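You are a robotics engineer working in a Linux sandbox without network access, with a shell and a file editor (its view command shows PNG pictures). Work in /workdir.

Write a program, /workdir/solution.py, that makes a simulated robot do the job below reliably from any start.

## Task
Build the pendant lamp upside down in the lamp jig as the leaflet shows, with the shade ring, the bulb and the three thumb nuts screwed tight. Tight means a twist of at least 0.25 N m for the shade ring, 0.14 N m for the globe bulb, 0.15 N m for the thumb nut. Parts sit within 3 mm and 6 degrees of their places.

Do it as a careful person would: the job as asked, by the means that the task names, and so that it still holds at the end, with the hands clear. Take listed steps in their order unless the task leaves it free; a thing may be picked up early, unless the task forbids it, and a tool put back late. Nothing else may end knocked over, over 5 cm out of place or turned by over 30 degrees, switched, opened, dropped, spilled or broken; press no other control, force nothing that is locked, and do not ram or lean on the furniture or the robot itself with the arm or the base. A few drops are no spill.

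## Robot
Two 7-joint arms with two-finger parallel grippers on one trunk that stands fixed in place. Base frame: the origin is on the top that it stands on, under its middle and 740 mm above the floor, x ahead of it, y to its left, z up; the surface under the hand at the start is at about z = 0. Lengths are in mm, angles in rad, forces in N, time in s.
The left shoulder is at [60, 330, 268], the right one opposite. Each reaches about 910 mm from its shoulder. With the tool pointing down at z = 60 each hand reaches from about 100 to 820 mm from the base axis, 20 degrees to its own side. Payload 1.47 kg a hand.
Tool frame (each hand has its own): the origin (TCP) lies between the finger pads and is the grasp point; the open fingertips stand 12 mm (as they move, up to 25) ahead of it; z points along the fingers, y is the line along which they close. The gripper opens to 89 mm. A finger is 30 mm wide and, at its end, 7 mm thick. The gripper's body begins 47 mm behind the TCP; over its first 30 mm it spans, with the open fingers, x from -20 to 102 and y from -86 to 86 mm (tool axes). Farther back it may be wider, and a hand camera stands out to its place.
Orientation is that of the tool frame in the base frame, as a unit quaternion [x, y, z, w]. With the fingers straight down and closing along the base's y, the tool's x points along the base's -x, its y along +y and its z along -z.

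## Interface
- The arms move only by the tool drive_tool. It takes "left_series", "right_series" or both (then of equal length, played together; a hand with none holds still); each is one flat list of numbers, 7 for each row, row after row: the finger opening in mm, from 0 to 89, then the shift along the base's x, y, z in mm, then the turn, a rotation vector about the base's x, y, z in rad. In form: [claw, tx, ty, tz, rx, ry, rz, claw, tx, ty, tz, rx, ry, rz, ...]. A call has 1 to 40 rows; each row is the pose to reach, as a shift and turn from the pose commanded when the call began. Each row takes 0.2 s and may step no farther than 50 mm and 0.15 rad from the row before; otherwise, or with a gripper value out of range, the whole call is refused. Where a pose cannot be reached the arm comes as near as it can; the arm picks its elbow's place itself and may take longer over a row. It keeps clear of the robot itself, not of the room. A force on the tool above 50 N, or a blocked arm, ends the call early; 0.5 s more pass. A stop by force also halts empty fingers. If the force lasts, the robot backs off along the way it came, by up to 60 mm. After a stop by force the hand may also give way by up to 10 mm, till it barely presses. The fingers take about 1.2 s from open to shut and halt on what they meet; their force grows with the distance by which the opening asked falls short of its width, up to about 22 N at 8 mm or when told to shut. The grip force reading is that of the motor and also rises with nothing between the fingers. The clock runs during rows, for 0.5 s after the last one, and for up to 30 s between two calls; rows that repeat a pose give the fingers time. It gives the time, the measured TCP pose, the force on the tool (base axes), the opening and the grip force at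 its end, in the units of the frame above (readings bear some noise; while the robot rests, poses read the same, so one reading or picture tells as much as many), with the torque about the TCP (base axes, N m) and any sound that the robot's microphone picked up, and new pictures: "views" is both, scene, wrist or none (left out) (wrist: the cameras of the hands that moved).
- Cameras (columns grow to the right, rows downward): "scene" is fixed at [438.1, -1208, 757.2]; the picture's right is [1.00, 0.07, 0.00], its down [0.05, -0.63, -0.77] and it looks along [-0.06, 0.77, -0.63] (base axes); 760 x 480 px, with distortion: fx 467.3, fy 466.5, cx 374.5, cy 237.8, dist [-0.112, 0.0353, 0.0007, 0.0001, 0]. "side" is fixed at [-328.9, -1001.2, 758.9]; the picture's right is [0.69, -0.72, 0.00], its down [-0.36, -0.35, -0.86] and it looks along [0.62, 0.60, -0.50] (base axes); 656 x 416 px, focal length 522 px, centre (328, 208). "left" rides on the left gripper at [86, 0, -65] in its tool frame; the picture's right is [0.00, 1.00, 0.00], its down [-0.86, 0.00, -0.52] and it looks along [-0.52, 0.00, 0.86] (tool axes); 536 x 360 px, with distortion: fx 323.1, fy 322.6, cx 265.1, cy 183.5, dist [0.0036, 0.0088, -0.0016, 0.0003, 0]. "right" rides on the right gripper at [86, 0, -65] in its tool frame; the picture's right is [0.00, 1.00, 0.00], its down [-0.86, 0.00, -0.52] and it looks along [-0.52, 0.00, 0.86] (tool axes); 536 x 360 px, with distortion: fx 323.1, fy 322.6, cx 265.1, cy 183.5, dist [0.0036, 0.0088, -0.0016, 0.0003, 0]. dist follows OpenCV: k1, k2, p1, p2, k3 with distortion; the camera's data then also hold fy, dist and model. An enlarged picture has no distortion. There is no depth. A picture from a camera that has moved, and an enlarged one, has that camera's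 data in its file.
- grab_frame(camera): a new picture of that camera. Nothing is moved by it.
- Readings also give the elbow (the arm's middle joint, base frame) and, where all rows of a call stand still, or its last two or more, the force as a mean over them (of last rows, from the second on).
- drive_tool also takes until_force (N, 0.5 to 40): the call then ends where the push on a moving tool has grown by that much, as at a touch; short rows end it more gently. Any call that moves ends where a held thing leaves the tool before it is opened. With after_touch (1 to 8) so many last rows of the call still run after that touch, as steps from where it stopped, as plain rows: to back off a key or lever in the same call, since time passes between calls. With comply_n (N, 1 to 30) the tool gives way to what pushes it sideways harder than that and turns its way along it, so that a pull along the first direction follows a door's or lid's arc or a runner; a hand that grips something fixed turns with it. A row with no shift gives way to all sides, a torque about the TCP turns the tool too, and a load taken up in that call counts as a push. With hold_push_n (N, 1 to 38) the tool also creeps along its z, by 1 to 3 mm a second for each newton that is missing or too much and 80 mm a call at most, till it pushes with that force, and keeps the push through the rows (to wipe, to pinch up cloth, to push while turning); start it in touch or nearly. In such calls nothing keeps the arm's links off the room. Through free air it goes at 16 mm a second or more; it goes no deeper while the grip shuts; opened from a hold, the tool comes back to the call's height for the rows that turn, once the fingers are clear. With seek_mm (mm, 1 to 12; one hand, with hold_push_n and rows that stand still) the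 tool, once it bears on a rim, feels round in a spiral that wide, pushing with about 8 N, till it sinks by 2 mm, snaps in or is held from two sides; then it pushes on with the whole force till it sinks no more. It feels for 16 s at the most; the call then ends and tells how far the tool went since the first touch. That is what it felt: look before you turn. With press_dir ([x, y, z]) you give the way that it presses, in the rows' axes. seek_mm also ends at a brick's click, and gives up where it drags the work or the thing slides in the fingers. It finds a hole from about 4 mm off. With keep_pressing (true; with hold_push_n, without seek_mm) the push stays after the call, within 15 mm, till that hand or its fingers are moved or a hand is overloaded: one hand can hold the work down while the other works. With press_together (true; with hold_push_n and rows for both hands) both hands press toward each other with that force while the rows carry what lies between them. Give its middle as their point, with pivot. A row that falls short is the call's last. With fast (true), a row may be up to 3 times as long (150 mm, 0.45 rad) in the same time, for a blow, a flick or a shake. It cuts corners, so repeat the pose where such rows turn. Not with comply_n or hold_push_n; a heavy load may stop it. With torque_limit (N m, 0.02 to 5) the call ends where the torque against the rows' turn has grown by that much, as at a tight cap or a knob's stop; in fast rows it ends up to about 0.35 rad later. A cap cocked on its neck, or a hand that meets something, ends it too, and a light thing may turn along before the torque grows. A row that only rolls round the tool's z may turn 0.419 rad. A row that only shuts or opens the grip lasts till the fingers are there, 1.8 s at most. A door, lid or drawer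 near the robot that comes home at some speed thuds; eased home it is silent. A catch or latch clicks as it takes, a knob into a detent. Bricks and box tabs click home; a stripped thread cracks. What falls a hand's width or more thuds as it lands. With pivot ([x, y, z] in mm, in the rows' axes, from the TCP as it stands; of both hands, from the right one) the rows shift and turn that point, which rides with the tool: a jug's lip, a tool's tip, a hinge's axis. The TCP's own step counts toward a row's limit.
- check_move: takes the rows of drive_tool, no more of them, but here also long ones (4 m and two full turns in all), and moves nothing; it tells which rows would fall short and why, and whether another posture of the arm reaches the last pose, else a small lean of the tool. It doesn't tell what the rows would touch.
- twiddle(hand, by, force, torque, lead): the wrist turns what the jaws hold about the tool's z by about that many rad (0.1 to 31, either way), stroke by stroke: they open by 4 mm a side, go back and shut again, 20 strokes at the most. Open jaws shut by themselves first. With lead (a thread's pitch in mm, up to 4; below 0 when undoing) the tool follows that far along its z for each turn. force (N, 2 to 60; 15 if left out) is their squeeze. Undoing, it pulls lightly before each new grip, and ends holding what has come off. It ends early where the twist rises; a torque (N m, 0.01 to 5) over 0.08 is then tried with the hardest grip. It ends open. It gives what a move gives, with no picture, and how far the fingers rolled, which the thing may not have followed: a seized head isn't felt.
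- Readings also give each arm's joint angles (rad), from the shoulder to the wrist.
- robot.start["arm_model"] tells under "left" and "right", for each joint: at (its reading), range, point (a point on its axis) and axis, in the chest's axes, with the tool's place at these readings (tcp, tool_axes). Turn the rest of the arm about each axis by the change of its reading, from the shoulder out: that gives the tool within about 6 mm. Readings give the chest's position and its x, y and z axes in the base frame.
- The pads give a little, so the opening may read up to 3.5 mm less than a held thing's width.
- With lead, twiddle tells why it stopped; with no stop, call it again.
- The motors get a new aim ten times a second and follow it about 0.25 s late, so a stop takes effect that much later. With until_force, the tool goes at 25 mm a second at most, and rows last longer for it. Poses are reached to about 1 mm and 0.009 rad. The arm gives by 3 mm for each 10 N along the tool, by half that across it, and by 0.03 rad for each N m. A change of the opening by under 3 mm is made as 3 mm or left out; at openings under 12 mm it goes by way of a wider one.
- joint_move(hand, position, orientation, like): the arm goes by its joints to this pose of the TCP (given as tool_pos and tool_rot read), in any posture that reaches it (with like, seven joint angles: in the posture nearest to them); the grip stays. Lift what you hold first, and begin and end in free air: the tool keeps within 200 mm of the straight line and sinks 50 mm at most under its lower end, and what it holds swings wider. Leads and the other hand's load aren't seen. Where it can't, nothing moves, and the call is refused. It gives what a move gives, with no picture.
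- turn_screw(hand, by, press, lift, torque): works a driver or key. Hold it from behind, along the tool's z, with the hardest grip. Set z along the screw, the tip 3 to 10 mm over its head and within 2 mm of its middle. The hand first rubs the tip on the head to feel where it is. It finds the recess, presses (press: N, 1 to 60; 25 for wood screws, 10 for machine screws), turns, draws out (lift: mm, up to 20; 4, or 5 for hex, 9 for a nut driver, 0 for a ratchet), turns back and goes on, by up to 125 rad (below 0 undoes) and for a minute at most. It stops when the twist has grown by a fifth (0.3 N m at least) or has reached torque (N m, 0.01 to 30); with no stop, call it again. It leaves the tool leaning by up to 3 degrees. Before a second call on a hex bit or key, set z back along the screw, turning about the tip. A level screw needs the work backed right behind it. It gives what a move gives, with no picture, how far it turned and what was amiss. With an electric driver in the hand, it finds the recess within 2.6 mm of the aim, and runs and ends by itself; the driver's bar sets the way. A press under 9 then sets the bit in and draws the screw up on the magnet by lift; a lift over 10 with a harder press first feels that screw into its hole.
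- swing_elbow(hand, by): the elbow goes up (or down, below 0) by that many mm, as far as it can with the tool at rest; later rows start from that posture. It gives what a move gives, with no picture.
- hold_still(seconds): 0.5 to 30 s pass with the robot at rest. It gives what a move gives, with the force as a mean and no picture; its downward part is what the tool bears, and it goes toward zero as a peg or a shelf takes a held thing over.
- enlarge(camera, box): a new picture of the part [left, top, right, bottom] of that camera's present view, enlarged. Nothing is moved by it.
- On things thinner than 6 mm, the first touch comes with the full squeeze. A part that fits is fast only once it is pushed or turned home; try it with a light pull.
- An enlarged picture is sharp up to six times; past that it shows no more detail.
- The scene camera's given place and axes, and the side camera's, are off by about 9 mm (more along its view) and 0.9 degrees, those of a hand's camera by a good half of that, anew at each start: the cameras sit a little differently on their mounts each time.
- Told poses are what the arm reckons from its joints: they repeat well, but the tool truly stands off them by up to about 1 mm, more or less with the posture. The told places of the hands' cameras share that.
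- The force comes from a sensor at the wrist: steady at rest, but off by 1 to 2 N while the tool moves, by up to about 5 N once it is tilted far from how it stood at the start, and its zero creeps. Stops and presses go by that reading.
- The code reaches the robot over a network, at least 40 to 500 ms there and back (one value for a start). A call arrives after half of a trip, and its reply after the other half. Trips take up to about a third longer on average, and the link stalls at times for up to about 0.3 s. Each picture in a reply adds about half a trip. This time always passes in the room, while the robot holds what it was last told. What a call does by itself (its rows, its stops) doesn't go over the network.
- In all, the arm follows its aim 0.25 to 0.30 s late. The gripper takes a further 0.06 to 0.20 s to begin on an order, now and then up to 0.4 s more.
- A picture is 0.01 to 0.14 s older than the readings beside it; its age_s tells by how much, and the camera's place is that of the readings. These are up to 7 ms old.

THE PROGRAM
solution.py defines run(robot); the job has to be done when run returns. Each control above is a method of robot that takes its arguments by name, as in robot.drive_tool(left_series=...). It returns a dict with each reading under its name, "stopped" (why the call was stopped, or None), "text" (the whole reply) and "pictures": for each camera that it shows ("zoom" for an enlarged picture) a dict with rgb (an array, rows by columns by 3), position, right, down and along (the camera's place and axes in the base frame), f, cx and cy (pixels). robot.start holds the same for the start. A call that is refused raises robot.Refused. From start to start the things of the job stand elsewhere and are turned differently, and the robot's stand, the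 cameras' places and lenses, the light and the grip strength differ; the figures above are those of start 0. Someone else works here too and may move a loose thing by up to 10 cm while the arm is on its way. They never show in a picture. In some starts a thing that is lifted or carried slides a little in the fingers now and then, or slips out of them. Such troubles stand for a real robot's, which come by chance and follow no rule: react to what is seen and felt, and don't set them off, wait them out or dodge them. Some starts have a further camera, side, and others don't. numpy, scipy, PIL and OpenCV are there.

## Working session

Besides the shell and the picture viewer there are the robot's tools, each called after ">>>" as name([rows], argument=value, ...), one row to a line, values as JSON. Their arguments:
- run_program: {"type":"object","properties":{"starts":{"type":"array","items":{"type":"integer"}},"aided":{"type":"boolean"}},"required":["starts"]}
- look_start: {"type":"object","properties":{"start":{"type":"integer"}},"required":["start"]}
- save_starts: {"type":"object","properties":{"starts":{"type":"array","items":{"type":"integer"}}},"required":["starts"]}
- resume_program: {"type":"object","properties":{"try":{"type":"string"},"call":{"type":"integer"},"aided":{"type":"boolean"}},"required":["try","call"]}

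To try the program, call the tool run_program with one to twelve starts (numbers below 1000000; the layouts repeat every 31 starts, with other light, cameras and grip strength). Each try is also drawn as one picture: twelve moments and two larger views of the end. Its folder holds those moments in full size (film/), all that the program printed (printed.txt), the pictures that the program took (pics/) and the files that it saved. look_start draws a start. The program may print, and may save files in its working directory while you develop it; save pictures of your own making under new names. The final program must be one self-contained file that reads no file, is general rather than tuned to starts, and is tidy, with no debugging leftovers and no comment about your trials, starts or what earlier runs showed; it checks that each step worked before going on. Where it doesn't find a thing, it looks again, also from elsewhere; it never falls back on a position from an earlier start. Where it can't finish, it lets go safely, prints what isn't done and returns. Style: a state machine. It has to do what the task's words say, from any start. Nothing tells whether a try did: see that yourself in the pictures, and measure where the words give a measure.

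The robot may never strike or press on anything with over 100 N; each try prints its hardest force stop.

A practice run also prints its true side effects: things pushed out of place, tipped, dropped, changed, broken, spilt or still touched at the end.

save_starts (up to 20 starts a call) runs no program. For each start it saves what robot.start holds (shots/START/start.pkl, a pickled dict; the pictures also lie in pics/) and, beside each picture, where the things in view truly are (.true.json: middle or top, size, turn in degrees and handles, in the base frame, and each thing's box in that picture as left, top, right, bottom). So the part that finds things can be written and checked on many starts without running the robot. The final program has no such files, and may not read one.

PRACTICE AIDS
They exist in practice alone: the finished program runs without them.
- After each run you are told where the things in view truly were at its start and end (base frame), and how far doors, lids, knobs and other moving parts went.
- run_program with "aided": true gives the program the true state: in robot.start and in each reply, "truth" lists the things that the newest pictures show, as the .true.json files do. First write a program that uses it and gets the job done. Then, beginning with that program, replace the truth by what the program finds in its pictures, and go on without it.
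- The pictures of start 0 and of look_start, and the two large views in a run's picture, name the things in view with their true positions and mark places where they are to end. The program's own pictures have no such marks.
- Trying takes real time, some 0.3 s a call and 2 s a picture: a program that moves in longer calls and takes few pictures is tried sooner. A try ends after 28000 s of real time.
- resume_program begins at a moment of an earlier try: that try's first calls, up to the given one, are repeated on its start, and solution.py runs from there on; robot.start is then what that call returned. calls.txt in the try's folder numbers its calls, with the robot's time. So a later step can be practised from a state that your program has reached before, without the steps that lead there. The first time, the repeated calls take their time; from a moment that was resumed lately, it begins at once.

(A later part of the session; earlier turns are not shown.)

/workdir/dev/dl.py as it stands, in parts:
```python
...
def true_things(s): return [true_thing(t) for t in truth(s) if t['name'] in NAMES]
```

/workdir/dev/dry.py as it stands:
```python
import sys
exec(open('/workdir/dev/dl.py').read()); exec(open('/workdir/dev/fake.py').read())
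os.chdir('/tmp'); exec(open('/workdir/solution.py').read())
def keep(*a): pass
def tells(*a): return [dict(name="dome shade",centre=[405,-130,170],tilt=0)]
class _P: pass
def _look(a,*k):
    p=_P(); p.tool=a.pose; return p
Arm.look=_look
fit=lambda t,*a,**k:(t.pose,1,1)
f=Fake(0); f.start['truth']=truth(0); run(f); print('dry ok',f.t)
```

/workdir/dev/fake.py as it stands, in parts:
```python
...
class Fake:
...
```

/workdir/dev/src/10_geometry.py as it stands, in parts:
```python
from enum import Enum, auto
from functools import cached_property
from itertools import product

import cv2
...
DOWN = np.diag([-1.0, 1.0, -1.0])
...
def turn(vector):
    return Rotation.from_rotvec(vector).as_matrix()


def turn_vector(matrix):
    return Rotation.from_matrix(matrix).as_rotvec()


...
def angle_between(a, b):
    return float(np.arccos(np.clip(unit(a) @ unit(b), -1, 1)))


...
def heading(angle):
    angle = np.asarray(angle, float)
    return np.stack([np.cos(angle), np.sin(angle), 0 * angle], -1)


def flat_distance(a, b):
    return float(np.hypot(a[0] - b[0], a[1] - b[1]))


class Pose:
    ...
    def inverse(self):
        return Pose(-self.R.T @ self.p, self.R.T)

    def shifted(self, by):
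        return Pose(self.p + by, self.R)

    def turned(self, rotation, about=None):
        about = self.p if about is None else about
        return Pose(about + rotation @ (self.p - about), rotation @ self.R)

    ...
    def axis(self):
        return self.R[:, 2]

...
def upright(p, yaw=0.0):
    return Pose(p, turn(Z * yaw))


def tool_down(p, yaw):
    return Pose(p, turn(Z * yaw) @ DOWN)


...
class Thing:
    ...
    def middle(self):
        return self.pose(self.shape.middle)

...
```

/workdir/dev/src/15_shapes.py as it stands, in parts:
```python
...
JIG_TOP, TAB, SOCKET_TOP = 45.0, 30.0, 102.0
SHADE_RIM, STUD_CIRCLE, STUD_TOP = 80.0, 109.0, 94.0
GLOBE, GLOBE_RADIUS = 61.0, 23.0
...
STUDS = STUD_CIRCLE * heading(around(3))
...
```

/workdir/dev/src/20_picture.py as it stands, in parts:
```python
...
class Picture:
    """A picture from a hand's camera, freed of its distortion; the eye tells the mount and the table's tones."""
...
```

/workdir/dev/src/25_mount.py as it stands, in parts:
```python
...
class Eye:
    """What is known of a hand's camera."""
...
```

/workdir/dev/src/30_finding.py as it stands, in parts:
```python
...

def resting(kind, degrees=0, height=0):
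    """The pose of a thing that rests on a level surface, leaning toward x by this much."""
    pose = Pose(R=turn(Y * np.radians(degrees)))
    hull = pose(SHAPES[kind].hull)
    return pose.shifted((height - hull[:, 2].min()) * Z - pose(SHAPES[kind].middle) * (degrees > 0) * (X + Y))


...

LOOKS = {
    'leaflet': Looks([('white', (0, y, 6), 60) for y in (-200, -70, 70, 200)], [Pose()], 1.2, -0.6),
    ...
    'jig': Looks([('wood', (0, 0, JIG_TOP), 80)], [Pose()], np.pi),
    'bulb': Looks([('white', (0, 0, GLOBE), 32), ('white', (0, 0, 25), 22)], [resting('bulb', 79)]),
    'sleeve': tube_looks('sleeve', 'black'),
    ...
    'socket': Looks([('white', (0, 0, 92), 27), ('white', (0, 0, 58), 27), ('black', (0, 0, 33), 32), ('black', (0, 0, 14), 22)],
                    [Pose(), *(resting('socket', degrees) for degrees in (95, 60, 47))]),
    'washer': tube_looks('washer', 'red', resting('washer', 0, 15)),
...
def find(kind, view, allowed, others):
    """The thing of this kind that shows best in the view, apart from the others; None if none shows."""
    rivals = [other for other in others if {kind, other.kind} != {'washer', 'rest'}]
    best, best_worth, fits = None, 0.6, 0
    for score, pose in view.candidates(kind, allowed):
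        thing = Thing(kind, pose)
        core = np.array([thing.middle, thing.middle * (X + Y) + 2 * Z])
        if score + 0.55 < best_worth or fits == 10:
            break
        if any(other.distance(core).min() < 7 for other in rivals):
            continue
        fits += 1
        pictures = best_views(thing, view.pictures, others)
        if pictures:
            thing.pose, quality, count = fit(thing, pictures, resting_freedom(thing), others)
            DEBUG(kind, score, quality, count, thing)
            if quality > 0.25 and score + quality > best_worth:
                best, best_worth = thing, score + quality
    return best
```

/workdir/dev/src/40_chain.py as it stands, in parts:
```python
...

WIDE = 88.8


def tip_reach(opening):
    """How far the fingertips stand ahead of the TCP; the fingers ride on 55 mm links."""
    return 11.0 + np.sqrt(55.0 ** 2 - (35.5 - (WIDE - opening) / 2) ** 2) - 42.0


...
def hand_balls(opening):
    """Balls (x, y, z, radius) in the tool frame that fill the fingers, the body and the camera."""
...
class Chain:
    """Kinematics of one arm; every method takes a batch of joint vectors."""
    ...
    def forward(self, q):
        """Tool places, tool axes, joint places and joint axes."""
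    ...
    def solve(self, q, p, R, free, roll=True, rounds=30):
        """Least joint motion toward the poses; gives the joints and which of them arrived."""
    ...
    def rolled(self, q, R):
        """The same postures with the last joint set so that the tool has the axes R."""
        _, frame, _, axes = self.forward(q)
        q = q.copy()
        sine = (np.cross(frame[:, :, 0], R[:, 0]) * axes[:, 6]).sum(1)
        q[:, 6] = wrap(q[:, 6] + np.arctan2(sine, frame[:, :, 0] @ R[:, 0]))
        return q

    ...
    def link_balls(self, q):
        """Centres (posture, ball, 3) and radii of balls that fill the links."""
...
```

```bash
cd /workdir
cat > dev/src/45_bench.py <<'E'


# ---------------------------------------------------------------------------
# The bench, as far as it is known
# ---------------------------------------------------------------------------

def mast_distance(points):
    foot = np.hypot(np.maximum(np.hypot(points[..., 0], points[..., 1]) - 65, 0), np.maximum(points[..., 2] - 140, 0))
    return np.minimum(foot, np.hypot(points[..., 0] + 20, points[..., 1]) - 35)


def column_distance(points, shoulder):
    return np.hypot(np.hypot(points[..., 0] - shoulder[0], points[..., 1] - shoulder[1]),
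                    np.maximum(points[..., 2] - shoulder[2], 0)) - np.where(points[..., 2] > 140, 122, 70)


class Bench:
    """The things that have been seen, and bounds within which the room is known to be free."""

    def __init__(self):
        self.things, self.shoulders = [], []
        self.left_bound, self.front_bound = 520.0, 650.0

    def all(self, kind):
        return [thing for thing in self.things if thing.kind == kind]

    def one(self, kind):
        return next(iter(self.all(kind)), None)

    def besides(self, *things):
        return [thing for thing in self.things if thing not in things]

    def add(self, thing):
        self.things.append(thing)
        self.left_bound = max(self.left_bound, thing.middle[1] + 190)
        if thing.kind == 'leaflet':
            self.front_bound = thing.pose.p[0] + 200

    def distance(self, points, ignore=()):
        """Distance to the nearest thing."""
        distance = np.full(points.shape[:-1], 130.0)
        for thing in self.besides(*ignore):
            near = np.linalg.norm(points - thing.middle, axis=-1) < thing.shape.extent + 130
            if near.any():
                distance[near] = np.minimum(distance[near], thing.distance(points[near]))
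        return distance

    def wall_distance(self, points):
        return np.minimum(self.left_bound - points[..., 1], self.front_bound - points[..., 0])

    def open_top(self, points):
        """Which points of the table top are taken neither by the robot nor by the leaflet."""
        free = np.min([mast_distance(points), *(column_distance(points, shoulder) for shoulder in self.shoulders)], 0) > 10
        for leaflet in self.all('leaflet'):
            ahead, aside, _ = np.moveaxis(leaflet.pose.inverse()(points), -1, 0)
            free &= ahead < np.where(np.abs(aside) < 215, 30, 150)
        return free


@contextmanager
def imagining(poses):
    """Lets things have other poses for a while."""
    real = {thing: thing.pose for thing in poses}
    try:
        for thing, pose in poses.items():
            thing.pose = pose
        yield
    finally:
        for thing, pose in real.items():
            thing.pose = pose
E
cat > dev/src/50_arm.py <<'E'


# ---------------------------------------------------------------------------
# One arm: readings, straight moves, planned travel
# ---------------------------------------------------------------------------

YAWS = around(24)
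TOUCH = 4.0


class Trouble(Exception):
    """A step did not work as planned."""


class Approach(NamedTuple):
    """A goal for the tool, the pose from which it is driven to, and the posture there."""
    cost: float
    goal: Pose
    hover: Pose
    joints: np.ndarray


class Link:
    """The robot, with its newest readings."""

    def __init__(self, robot):
        self.robot, self.reading = robot, dict(robot.start)

    def call(self, control, **arguments):
        try:
            reply = getattr(self.robot, control)(**arguments)
        except self.robot.Refused as refusal:
            return {'stopped': f'refused: {refusal}'}
        if 'left_tool_pos' in reply:
            self.reading = reply
        return reply


class Arm:
    def __init__(self, link, side, bench):
        self.link, self.side, self.bench, self.eye = link, side, bench, Eye()
        chest = Pose(link.reading['chest position'], np.array(link.reading['chest axes']).T)
        self.chain = Chain(link.reading['arm_model'][side], chest)
        bench.shoulders.append(self.chain.shoulder)
        self.opening = min(89.0, self.gap)
        self.other = self.load = self.grasp = None
        self.parked, self.barred, self.known_postures = False, [], {}

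    def read(self, name):
        return np.array(self.link.reading[f'{self.side}_{name}'], float)

    @property
    def pose(self):
        return Pose(self.read('tool_pos'), Rotation.from_quat(self.read('tool_rot')).as_matrix())

    @property
    def joints(self):
        return self.read('joint angles')

    @property
    def gap(self):
        return float(self.read('finger_gap'))

    def look(self):
        reply = self.link.call('grab_frame', camera=self.side)
        self.expect(reply.get('stopped'))
        return Picture(reply['pictures'][self.side], self.pose.p, self.gap, self.eye)

    # -- straight moves

    def expect(self, stopped):
        """Raises unless the call ran to its end."""
        if stopped:
            raise Trouble(stopped)

    def act(self, control, **arguments):
        """Makes a call that moves this arm; gives why it was stopped, if it was."""
        self.parked = False
        stopped = self.link.call(control, **arguments)['stopped']
        if self.load is not None:
            self.load.pose = self.pose * self.grasp
        return stopped

    def play(self, rows, **options):
        """Plays rows of (shift, turn vector) at the present opening."""
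        series = [float(value) for shift, spin in rows for value in (self.opening, *shift, *spin)]
        return self.act('drive_tool', **{self.side + '_series': series}, **options)

    def shift(self, by, spin=(0, 0, 0), step=40.0, rest=0, **options):
        by, spin = np.array(by, float), np.array(spin, float)
        count = int(np.clip(np.ceil(max(np.linalg.norm(by) / step, np.linalg.norm(spin) / 0.14)), 1, 40 - rest))
        shares = np.minimum(np.arange(1, count + rest + 1) / count, 1)
        return self.play([(by * share, spin * share) for share in shares], **options)

    def drive(self, goal, **options):
        return self.shift(goal.p - self.pose.p, turn_vector(goal.R @ self.pose.R.T), **options)

    def feel(self, goal, force=TOUCH, step=4.0):
        """Drives slowly toward the goal till something is met; gives how far short it ended."""
        self.drive(goal, step=step, until_force=force)
        return float(np.linalg.norm(goal.p - self.pose.p))

    def set_opening(self, opening):
        opening = float(np.clip(opening, 0, 89))
        if abs(opening - self.gap) > 2 or abs(opening - self.opening) > 2:
            self.opening = opening
            self.shift((0, 0, 0), rest=1)

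    # -- clearance

    def balls(self):
        """The balls of the hand, and the corners of its load."""
        if self.load is None:
            return hand_balls(self.gap)
        hull = self.grasp(self.load.shape.hull)
        return np.vstack([hand_balls(self.gap), np.column_stack([hull, np.zeros(len(hull))])])

    def bulk(self, q, balls):
        """Centres and radii of the balls of the links and, after them, of the hand, in these postures."""
        place, frame, _, _ = self.chain.forward(q)
        links, radii = self.chain.link_balls(q)
        return np.hstack([links, balls[:, :3] @ frame.transpose(0, 2, 1) + place[:, None]]), np.append(radii, balls[:, 3])

    def arm_room(self, q, balls, ignore=(), mind_other=False):
        """Least clearance, in each posture, of the links from things and of the whole arm from walls and robot."""
        centres, radii = self.bulk(q, balls[(balls[:, 3] > 8) | (balls[:, 3] == 0)])
        free = np.min([self.bench.wall_distance(centres), mast_distance(centres),
                       column_distance(centres, self.other.chain.shoulder)], 0)
        links, wrist = centres[:, :LINK_BALLS], LINK_BALLS - 3
        free[:, wrist:] = np.minimum(free[:, wrist:], column_distance(centres[:, wrist:], self.chain.shoulder))
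        free[:, :LINK_BALLS] = np.min([free[:, :LINK_BALLS], self.bench.distance(links, ignore), links[..., 2]], 0)
        if mind_other:
            far, far_radii = self.other.bulk(self.other.joints, self.other.balls())
            free = np.minimum(free, (np.linalg.norm(centres[:, :, None] - far[0], axis=-1) - far_radii).min(2))
        return (free - radii).min(1)

    def hand_room(self, goal, openings, ignore):
        """Least clearance of the hand at the goal and on its way back or up from there."""
        balls = np.vstack([hand_balls(opening) for opening in openings])
        centres, radii = goal(balls[:, :3]), balls[:, 3]
        if (centres[:, 2] - radii - 8 * (radii > 8)).min() < -1.5:
            return -np.inf
        ways = np.array([-goal.axis * d for d in (0, 12, 28, 48, 70)] + [Z * d for d in (20, 45, 70)])
        return (self.bench.distance(centres + ways[:, None], ignore) - radii - 4 * (radii > 8)).min()

    # -- postures

    def postures(self, goal, ignore=()):
        """(cost, joints) of the postures that reach the goal, best first."""
        key = (*np.round(goal.p / 4), *np.round(goal.axis * 40))
        if key not in self.known_postures:
            self.known_postures[key] = self.chain.postures(goal.p, goal.R)
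        if not len(self.known_postures[key]):
            return []
        q = self.chain.rolled(self.known_postures[key], goal.R)
        free, slack = self.arm_room(q, hand_balls(60), ignore), self.chain.slack(q)
        cost = (0.5 * q[:, 2] ** 2 + 0.05 * np.abs(q - self.joints).sum(1) + np.maximum(0, 40 - free) / 20
                + 6 * np.maximum(0, 0.45 - slack[:, 6]) + 6 * np.maximum(0, 0.25 - slack[:, :6].min(1))
                + 3 * np.maximum(0, 0.9 - q[:, 3]))
        usable = (free > 0) & (slack.min(1) > 0.08) & (q[:, 3] > 0.5)
        return [(cost[k], q[k]) for k in np.argsort(cost) if usable[k]]

    def follow(self, q, goal):
        """The joints that a straight move from q to the goal would end in, or None."""
        place, frame, _, _ = self.chain.forward(q)
        spin = turn_vector(goal.R @ frame[0].T)
        count = int(max(1, np.linalg.norm(goal.p - place[0]) / 50, np.linalg.norm(spin) / 0.2))
        q = np.atleast_2d(q)
        for share in np.arange(1, count + 1) / count:
            q, arrived = self.chain.solve(q, place[0] + (goal.p - place[0]) * share, turn(spin * share) @ frame[0],
                                          list(range(7)), rounds=8)
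            if not arrived[0] or self.chain.slack(q).min() < -0.02 or q[0, 3] < 0.42:
                return None
        return q[0]

    def approaches(self, goals, back=0.0, up=0.0, openings=(), ignore=(), enough=24):
        """Yields the ways to these (cost, goal), best first, each from a hover that far back or up."""
        rated = []
        for cost, goal in goals:
            room = self.hand_room(goal, openings, ignore) if openings else 99
            if room > 0.5 and not any(np.linalg.norm(goal.p - bar.p) < 5 and np.allclose(goal.R, bar.R, atol=0.4)
                                      and goal.axis @ bar.axis > 0.99 for bar in self.barred):
                rated.append((cost + max(0, 14 - room) / 4, goal))
        rated.sort(key=lambda pair: pair[0])
        for first in range(0, len(rated), enough):
            ways = [(cost + more, goal, q) for cost, goal in rated[first:first + enough]
                    for more, q in self.postures(goal, ignore)[:2]]
            for cost, goal, q in sorted(ways, key=lambda way: way[0]):
                hover = goal.shifted(up * Z - back * goal.axis)
                q = self.follow(q, hover)
                if q is not None and self.arm_room(q, hand_balls(60), ignore)[0] > 0:
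                    yield Approach(cost, goal, hover, q)

    # -- travel

    def is_clear(self, start, end, margin):
        """Whether the swing keeps this margin from things, or at least the room that it has at its ends."""
        shares = np.linspace(0, 1, int(4 + np.abs(end - start).max() / 0.04))[:, None]
        q, balls = start + (end - start) * shares, self.balls()
        centres, radii = (part[..., LINK_BALLS:, :] if part.ndim > 1 else part[LINK_BALLS:] for part in self.bulk(q, balls))
        room = (np.minimum(self.bench.distance(centres, [self.load]), centres[..., 2]) - radii).min(1)
        if room.min() < (margin or min(4, room[0] - 1.5, room[-1] - 1.5)):
            return False
        free = self.arm_room(q, balls, [self.load], mind_other=True)
        return free.min() > min(10, free[0] - 3, max(free[-1] - 3, 0))

    def home(self):
        place = self.chain.shoulder * (X + Y) + 400 * heading(-0.35 * np.sign(self.chain.shoulder[1])) + 370 * Z
        q = self.chain.postures(place, DOWN)
        return q[np.abs(q[:, 2]).argmin()]

    def route(self, goal, q):
        """The lowest way to the goal: straight up, over by the joints, straight down."""
        now = self.pose
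        for by_way_of in ([], [self.home()]):
            for height in np.arange(min(now.p[2], goal.p[2]), 430, 25):
                up, over = (pose.shifted(Z * max(0, height - pose.p[2])) for pose in (now, goal))
                stops = [self.follow(self.joints, up), *by_way_of, self.follow(q, over)]
                if stops[0] is None or stops[-1] is None:
                    break
                if all(self.is_clear(a, b, 20) for a, b in zip(stops, stops[1:])):
                    if self.is_clear(self.joints, stops[0], None) and self.is_clear(stops[-1], q, None):
                        return up, stops[1:], over
                    break
        return None

    def swing_to(self, pose, q):
        return self.act('joint_move', hand=self.side, position=pose.p.tolist(), like=q.tolist(),
                        orientation=Rotation.from_matrix(pose.R).as_quat().tolist())

    def travel(self, approach):
        """Brings the tool to the approach's hover; False if there is no way."""
        route = self.route(approach.hover, approach.joints)
        if route is None:
            return False
        up, stops, over = route
        if up.p[2] > self.pose.p[2] + 2:
            self.expect(self.drive(up))
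        for stop in stops:
            place, frame, _, _ = self.chain.forward(stop)
            stopped = self.swing_to(over if stop is stops[-1] else Pose(place[0], frame[0]), stop)
            if stopped and stopped.startswith('refused'):
                return False
            self.expect(stopped)
        if over.p[2] > approach.hover.p[2] + 2:
            self.expect(self.drive(approach.hover))
        return np.linalg.norm(self.pose.p - approach.hover.p) < 6

    def go(self, approaches):
        """Travels to the first of the approaches that can be got to."""
        for approach in islice(approaches, 10):
            if self.travel(approach):
                return approach
        raise Trouble(f'the {self.side} hand finds no way')

    def go_above(self, place):
        return self.go(self.approaches([(0, tool_down(place, yaw)) for yaw in YAWS]))

    def park(self):
        """Out of the other arm's way, as far to its own side as the room allows."""
        if not self.parked:
            shoulder = self.chain.shoulder
            places = [shoulder * (X + Y) + 400 * heading(b * np.sign(shoulder[1])) + 370 * Z for b in (1.0, 0.55, 0.05)]
            self.go(self.approaches([(3 * k, tool_down(place, yaw)) for k, place in enumerate(places) for yaw in YAWS]))
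            self.parked = True
E
cat > dev/src/60_plans.py <<'E'


# ---------------------------------------------------------------------------
# The parts: how each is held and where it goes
# ---------------------------------------------------------------------------

class Thread(NamedTuple):
    lead: float
    torque: float
    squeeze: float


class Part(NamedTuple):
    """Heights are those of the underside, in the frame of the thing that the part goes onto."""
    onto: str
    width: float            # across the grip
    pads: tuple             # heights on its own axis at which the pads may lie
    past: float             # how far the fingertips reach past there
    slants: tuple           # degrees between the tool and its axis, for putting it on
    entry: float            # where it first meets the lamp
    stop: float             # how far down it goes without turning
    seat: float             # where it ends
    thread: Thread = None


PARTS = {
    'socket': Part('jig', 38, (72, 84, 58), 12, (42, 34, 52), JIG_TOP, 15, 15),
    'sleeve': Part('socket', 54, (22,), 10, (0, 15), SOCKET_TOP, 36, 36),
    'collar': Part('socket', 58, (7,), 5, (0, 15), SOCKET_TOP, 68, 68),
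    'shade': Part('socket', 18, (), 0, (), SOCKET_TOP, 80, 80),
    'washer': Part('socket', 56, (2,), 2, (0,), SOCKET_TOP, 83, 83),
    'ring': Part('socket', 56, (8,), 5, (0,), SOCKET_TOP, 95, 87, Thread(3.0, 0.38, 20)),
    'bulb': Part('socket', 46, (GLOBE,), 11, (21, 27), SOCKET_TOP, 94, 80, Thread(3.0, 0.21, 15)),
    'guard': Part('shade', 24, (62,), 6, (0,), STUD_TOP, SHADE_RIM, SHADE_RIM),
    'nut': Part('shade', 22, (9,), 6, (0,), STUD_TOP, 91, 83, Thread(1.25, 0.22, 15)),
}
ORDER = [*PARTS, 'nut', 'nut']
HOVER, LIFT = 80.0, 30.0


class Grasp(NamedTuple):
    cost: float
    tool: Pose
    opening: float


def axial_grasp(part, azimuth, slant=0.0, camera_side=1, height=None, past=None):
    """The tool in a part's frame: closing across its axis, the hand leaning out toward the azimuth."""
    out = heading(azimuth)
    z, x = -out * np.sin(slant) - Z * np.cos(slant), camera_side * (out * np.cos(slant) - Z * np.sin(slant))
    reach = (part.past if past is None else past) - tip_reach(part.width)
    return Pose((height or part.pads[0]) * Z + reach * z, np.column_stack([x, np.cross(z, x), z]))


def rim_grasp(azimuth, camera_side):
    """The shade's rim between the fingers, with one fingertip bearing under the bowl."""
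    out, slant = heading(azimuth), np.radians(42.5)
    z, x = -out * np.sin(slant) - Z * np.cos(slant), camera_side * np.cross(Z, out)
    return Pose(STUD_CIRCLE * out + (SHADE_RIM - 1.5) * Z + 13 * z, np.column_stack([x, np.cross(z, x), z]))


def grasps(thing, mounting):
    """The ways to take a thing as it lies: those from which it can be put on, or all that will carry it."""
    part, pose = PARTS[thing.kind], thing.pose
    if thing.kind == 'shade':
        return [Grasp(2 * abs(off), pose * rim_grasp(a + np.pi / 3 + off, side), 44)
                for a in around(3) for off in (0, 0.25, -0.25, 0.5, -0.5) for side in (1, -1)]
    slants, tools = list(np.radians(part.slants)), []
    if pose.tilt > 0.4:
        upward = np.arctan2(pose.R[2, 1], pose.R[2, 0])
        slants = slants if mounting else [pose.tilt, pose.tilt - 0.35, pose.tilt + 0.35, *slants]
        for (k, slant), (j, height), off, side in product(enumerate(slants), enumerate(part.pads), (0, 0.3, -0.3), (1, -1)):
            if side > 0 or not mounting:
                tools.append((0.6 * (k + j) + 4 * abs(off), axial_grasp(part, upward + off, slant, side, height)))
    else:
        slants = slants if mounting or thing.kind in ('washer', 'guard') else [0.0, np.radians(15)]
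        for (k, slant), azimuth, side in product(enumerate(slants), YAWS, (1, -1)):
            past = part.past - 15.5 * np.tan(slant) * (thing.kind != 'socket')
            if side > 0 or 0 < slant < 0.4:
                tools.append(((0.6 if slants[0] else 3) * k, axial_grasp(part, azimuth, slant, side, past=past)))
    return [Grasp(cost + more, pose * tool, part.width + extra) for cost, tool in tools for extra, more in ((18, 0), (8, 2))]


class Errand(NamedTuple):
    """One arm takes one thing to the lamp or, if a spot is given, there."""
    arm: Arm
    thing: Thing
    opening: float
    approach: Approach
    spot: Pose = None


class Planner:
    """Chooses what to fetch next, with which arm and how."""

    def __init__(self, bench, arms):
        self.bench, self.arms = bench, arms
        self.mounted, self.moves = [], Counter()

    @property
    def loose(self):
        """The parts that are still to go on, in the leaflet's order."""
        return [thing for kind in PARTS for thing in self.bench.all(kind) if thing not in self.mounted]

    def stud(self, nut):
        """The stud of a nut that is on, or else the next free one."""
        nuts = [thing for thing in self.mounted if thing.kind == 'nut'] + [nut]
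        return STUDS[nuts.index(nut)]

    def place(self, thing, height, yaw=0.0):
        """The thing's pose on the lamp with its underside at this height."""
        aside = self.stud(thing) if thing.kind == 'nut' else 0
        return self.bench.one(PARTS[thing.kind].onto).pose * upright(aside + height * Z, yaw)

    def lamp_with(self, count):
        """The poses that the next so many parts will have on the lamp."""
        poses = {}
        for thing in self.loose[:count]:
            with imagining(poses):
                poses[thing] = self.place(thing, PARTS[thing.kind].seat)
        return poses

    def puttings(self, arm, thing, grasp, poses, up):
        """Approaches that bring the thing, held by this grasp, to one of the poses."""
        width = PARTS[thing.kind].width
        goals = [(0, (pose * grasp.inverse()).shifted(3 * Z)) for pose in poses]
        return arm.approaches(goals, up=up - 3, openings=(width, width + 12), ignore=[thing])

    def mountings(self, arm, thing, grasp):
        part = PARTS[thing.kind]
        yaws = {'socket': around(2), 'guard': around(3)}.get(thing.kind, YAWS)
        poses = [self.place(thing, part.stop, yaw) for yaw in yaws]
        return self.puttings(arm, thing, grasp, poses, part.entry - part.stop + LIFT)

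    def takings(self, arm, thing, choices):
        """Yields (approach, opening) for those of the grasps that the arm can make, best first."""
        width = PARTS[thing.kind].width
        for opening in sorted({grasp.opening for grasp in choices}, reverse=True):
            goals = [(grasp.cost, grasp.tool) for grasp in choices if grasp.opening == opening]
            for approach in arm.approaches(goals, back=HOVER, openings=(width, opening), ignore=[thing]):
                yield approach, opening

    def can_take(self, thing):
        return any(next(self.takings(arm, thing, grasps(thing, False)), None) for arm in self.arms)

    def to_mount(self, thing, arms=None):
        """The best errand that takes the thing straight to the lamp, or None."""
        errands = []
        for arm in arms or self.arms:
            for approach, opening in islice(self.takings(arm, thing, grasps(thing, True)), 30 if thing.kind == 'socket' else 8):
                mounting = next(self.mountings(arm, thing, approach.goal.inverse() * thing.pose), None)
                if mounting:
                    errands.append((approach.cost + mounting.cost + 0.5 * arm.parked, Errand(arm, thing, opening, approach)))
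                    if mounting.cost < 1.5:
                        break
        return min(errands, key=lambda pair: pair[0])[1] if errands else None

    def free_spots(self, thing):
        """Bare places on the top that the finished lamp leaves open, the nearest roomy ones first."""
        across = [other.middle[1] for other in self.bench.things]
        spots = np.array([(x, y, 8) for x in np.arange(180, 560, 20) for y in np.arange(min(across), max(across), 20)])
        room = np.min([self.bench.distance(spots + z * Z, [thing]) for z in (0, 70)], 0) - thing.shape.extent
        from_lamp = np.linalg.norm((spots - self.bench.one('jig').pose.p)[:, :2], axis=1)
        way = np.linalg.norm(spots - thing.middle, axis=1)
        good = (room > 25) & (from_lamp > 215) & self.bench.open_top(spots)
        good &= np.min([column_distance(spots, shoulder) for shoulder in self.bench.shoulders], 0) > 140
        chosen = []
        for k in np.argsort(way + 6 * np.maximum(0, 55 - room)):
            if good[k] and all(flat_distance(spots[k], other) > 55 for other in chosen):
                chosen.append(spots[k] * (X + Y))
        return chosen[:24]

    def restings(self, thing, spot):
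        """Poses in which the thing may be laid on the spot; lying things point away from the robot first."""
        if thing.pose.tilt < 0.4:
            return [upright(spot, thing.pose.yaw)]
        upward = np.arctan2(thing.pose.R[2, 1], thing.pose.R[2, 0])
        lying = resting(thing.kind, LYING[thing.kind]) * upright((0, 0, 0), np.pi - upward)
        return [upright(spot, np.pi + yaw) * lying for yaw in (0, 0.8, -0.8, 1.6, -1.6)]

    def to_set_aside(self, thing, arms=None):
        """An errand that takes the thing to where it can be mounted from when its turn comes, or None."""
        if self.moves[thing] >= 4:
            return None
        takings = [(arm, *taking) for arm in arms or self.arms for taking in islice(self.takings(arm, thing, grasps(thing, False)), 1)]
        takings.sort(key=lambda taking: taking[1].cost + 0.5 * taking[0].parked)
        lamp = self.lamp_with(min(self.loose.index(thing), len(self.loose) - len(self.bench.all('nut'))))
        for spot in self.free_spots(thing) if takings else ():
            for pose, (arm, approach, opening) in product(self.restings(thing, spot), takings):
                if next(self.layings(arm, thing, approach.goal.inverse() * thing.pose, pose), None):
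                    with imagining({**lamp, thing: pose}):
                        errand = self.to_mount(thing)
                    if errand and errand.approach.cost < 3:
                        return Errand(arm, thing, opening, approach, pose)
        return None

    def layings(self, arm, thing, grasp, pose):
        poses = [pose] if pose.tilt > 0.4 else [pose * upright((0, 0, 0), yaw) for yaw in YAWS]
        return self.puttings(arm, thing, grasp, poses, LIFT + 10)

    def to_free(self, thing):
        """An errand that sets the thing aside or, failing that, a neighbour that hems it in."""
        neighbours = [other for other in self.loose if flat_distance(other.middle, thing.middle) < 130]
        neighbours.sort(key=lambda other: flat_distance(other.middle, thing.middle))
        return next(filter(None, (self.to_set_aside(other) for other in neighbours)), None)

    def next_errand(self):
        """First clears away what the next part would cover, then fetches that part."""
        thing, *later = self.loose
        for other in later if thing.kind in ('socket', 'sleeve', 'collar', 'shade', 'guard') else ():
            if flat_distance(other.middle, self.bench.one('jig').middle) < 300:
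                with imagining(self.lamp_with(1)):
                    covered = not self.can_take(other)
                errand = covered and self.to_free(other)
                if errand:
                    return errand
        return self.to_mount(thing) or self.to_free(thing)
E
python3 - <<'E'
p='/workdir/dev/src/10_geometry.py'; s=open(p).read()
s=s.replace("from enum import Enum, auto\n","from collections import Counter\nfrom contextlib import contextmanager\nfrom enum import Enum, auto\n").replace("from itertools import product\n","from itertools import islice, product\nfrom typing import NamedTuple\n")
open(p,'w').write(s)
p='/workdir/dev/src/40_chain.py'; s=open(p).read()
s=s.replace("WIDE = 88.8\n","WIDE = 88.8\nLINK_BALLS = 10\n")
open(p,'w').write(s)
p='/workdir/dev/src/30_finding.py'; s=open(p).read()
s=s.replace("LOOKS = {","LYING = {'socket': 95, 'bulb': 79}\nLOOKS = {").replace("resting('bulb', 79)","resting('bulb', LYING['bulb'])").replace("(95, 60, 47)","(LYING['socket'], 60, 47)")
s=s.replace("quality > 0.25 and","quality > GOOD_FIT and").replace("def resting(kind,","GOOD_FIT = 0.3\n\n\ndef resting(kind,")
open(p,'w').write(s)
E
cat > dev/t7.py <<'E'
exec(open('/workdir/dev/dl.py').read()); exec(open('/workdir/dev/fake.py').read())
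LY={9:(56,(555,-184),10),13:(46,(566,-278),-1),10:(95,(527,-205),-24),15:(95,(556,-132),83),19:(95,(365,-210),150),25:(95,(421,-235),-102),30:(95,(381,-358),193)}
def world(s):
    T=true_things(s); L=s%31; J={4:(405,270),26:(405,320),16:(305,-130)}.get(L,(405,-130))
    for t in T:
        if t.kind=='socket' and L in LY: d,c,y=LY[L]; t.pose=upright((*c,0),np.radians(y))*resting('socket',d)*upright((0,0,0),np.pi/2)
        if t.kind=='bulb' and L in(9,13): t.pose=t.pose.turned(turn(Z*np.radians(72)),t.middle)
        if t.kind in('shade','guard'): t.pose.p[2]=0
    return T+[Thing('jig',upright((*J,0),np.pi/2))]
if __name__=='__main__' and sys.argv[0].endswith('t7.py'):
  for s in [int(a) for a in sys.argv[1:]]:
    link=Link(Fake(s)); bench=Bench(); L,R=Arm(link,'left',bench),Arm(link,'right',bench); L.other,R.other=R,L
    for t in world(s): bench.add(t)
    pl=Planner(bench,[L,R]); out=[]; t0=time.time(); worst=0
    while pl.loose:
        t1=time.time(); e=pl.next_errand(); worst=max(worst,time.time()-t1)
        if e is None: out.append('STUCK '+pl.loose[0].kind); break
        t=e.thing; tag=f'{e.arm.side[0].upper()}:{t.kind[:4]}'+(f'/{np.degrees(angle_between(e.approach.goal.axis,-Z)):.0f}' if e.approach.goal.axis[2]>-.99 else '')+(f'({e.approach.cost:.0f})' if e.approach.cost>2 else '')
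        if e.spot: out.append(tag+f'>{e.spot.p[0]:.0f},{e.spot.p[1]:.0f}'); t.pose=e.spot; pl.moves[t]+=1
        else:
            g=e.approach.goal.inverse()*t.pose; m=next(pl.mountings(e.arm,t,g)); out.append(tag+(f'[{m.cost:.0f}]' if m.cost>2 else '')); t.pose=(m.goal*g).shifted(Z*(PARTS[t.kind].seat-PARTS[t.kind].stop-3)); pl.mounted.append(t)
        e.arm.parked=False; e.arm.other.parked=True
    print(s,f'{time.time()-t0:.0f}s/{worst:.0f}',' '.join(out),flush=True)
E
python3 dev/t7.py 0 9 4
```

```text
0 18s/2 L:sock/42 L:slee[2] L:coll/15(4) L:wash>360,109 L:bulb>179,-194 L:nut/15(6)>220,-11 L:nut>280,-311 L:shad/43 L:wash[3] L:ring L:bulb/52 R:guar R:nut[3] R:nut(2)[3] L:nut[3]
9 18s/2 R:sock/14 R:slee[2] R:coll R:wash>260,71 R:ring(2)>180,11 R:nut>360,-349 R:shad/43 R:wash[3] R:ring R:bulb/20(3)>310,-340 L:bulb/52(3) R:guar R:nut[3] R:nut[3] R:nut/15(4)>200,-63 L:nut[3]
4 8s/2 R:bulb>330,99 R:sock/42 L:slee/15(3)[2] STUCK collar
```

```bash
cd /workdir && ls && ls dev dev/src && wc -l dev/src/*
```

```text
__pycache__
dev
lay.py
lay.txt
mont.py
pics
runs
shots
solution.py
start0
dev:
ba.py
base.py
cal007.pkl
dl.py
dry.py
e1.py
e10.py
e11.py
e12.py
e13.py
e2.py
e3.py
e4.py
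e5.py
e6.py
e7.py
e8.py
e9.py
fake.py
fing.py
fing2.py
g1.py
g2.py
kin0.py
mk.sh
rig.py
src
t1.py
t2.py
t3.py
t4.py
t5.py
t6.py
t7.py
t_kin.py
x.py

dev/src:
10_geometry.py
15_shapes.py
20_picture.py
25_mount.py
30_finding.py
40_chain.py
45_bench.py
50_arm.py
60_plans.py
  233 dev/src/10_geometry.py
   55 dev/src/15_shapes.py
  150 dev/src/20_picture.py
   60 dev/src/25_mount.py
  132 dev/src/30_finding.py
  113 dev/src/40_chain.py
   70 dev/src/45_bench.py
  265 dev/src/50_arm.py
  217 dev/src/60_plans.py
 1295 total
```

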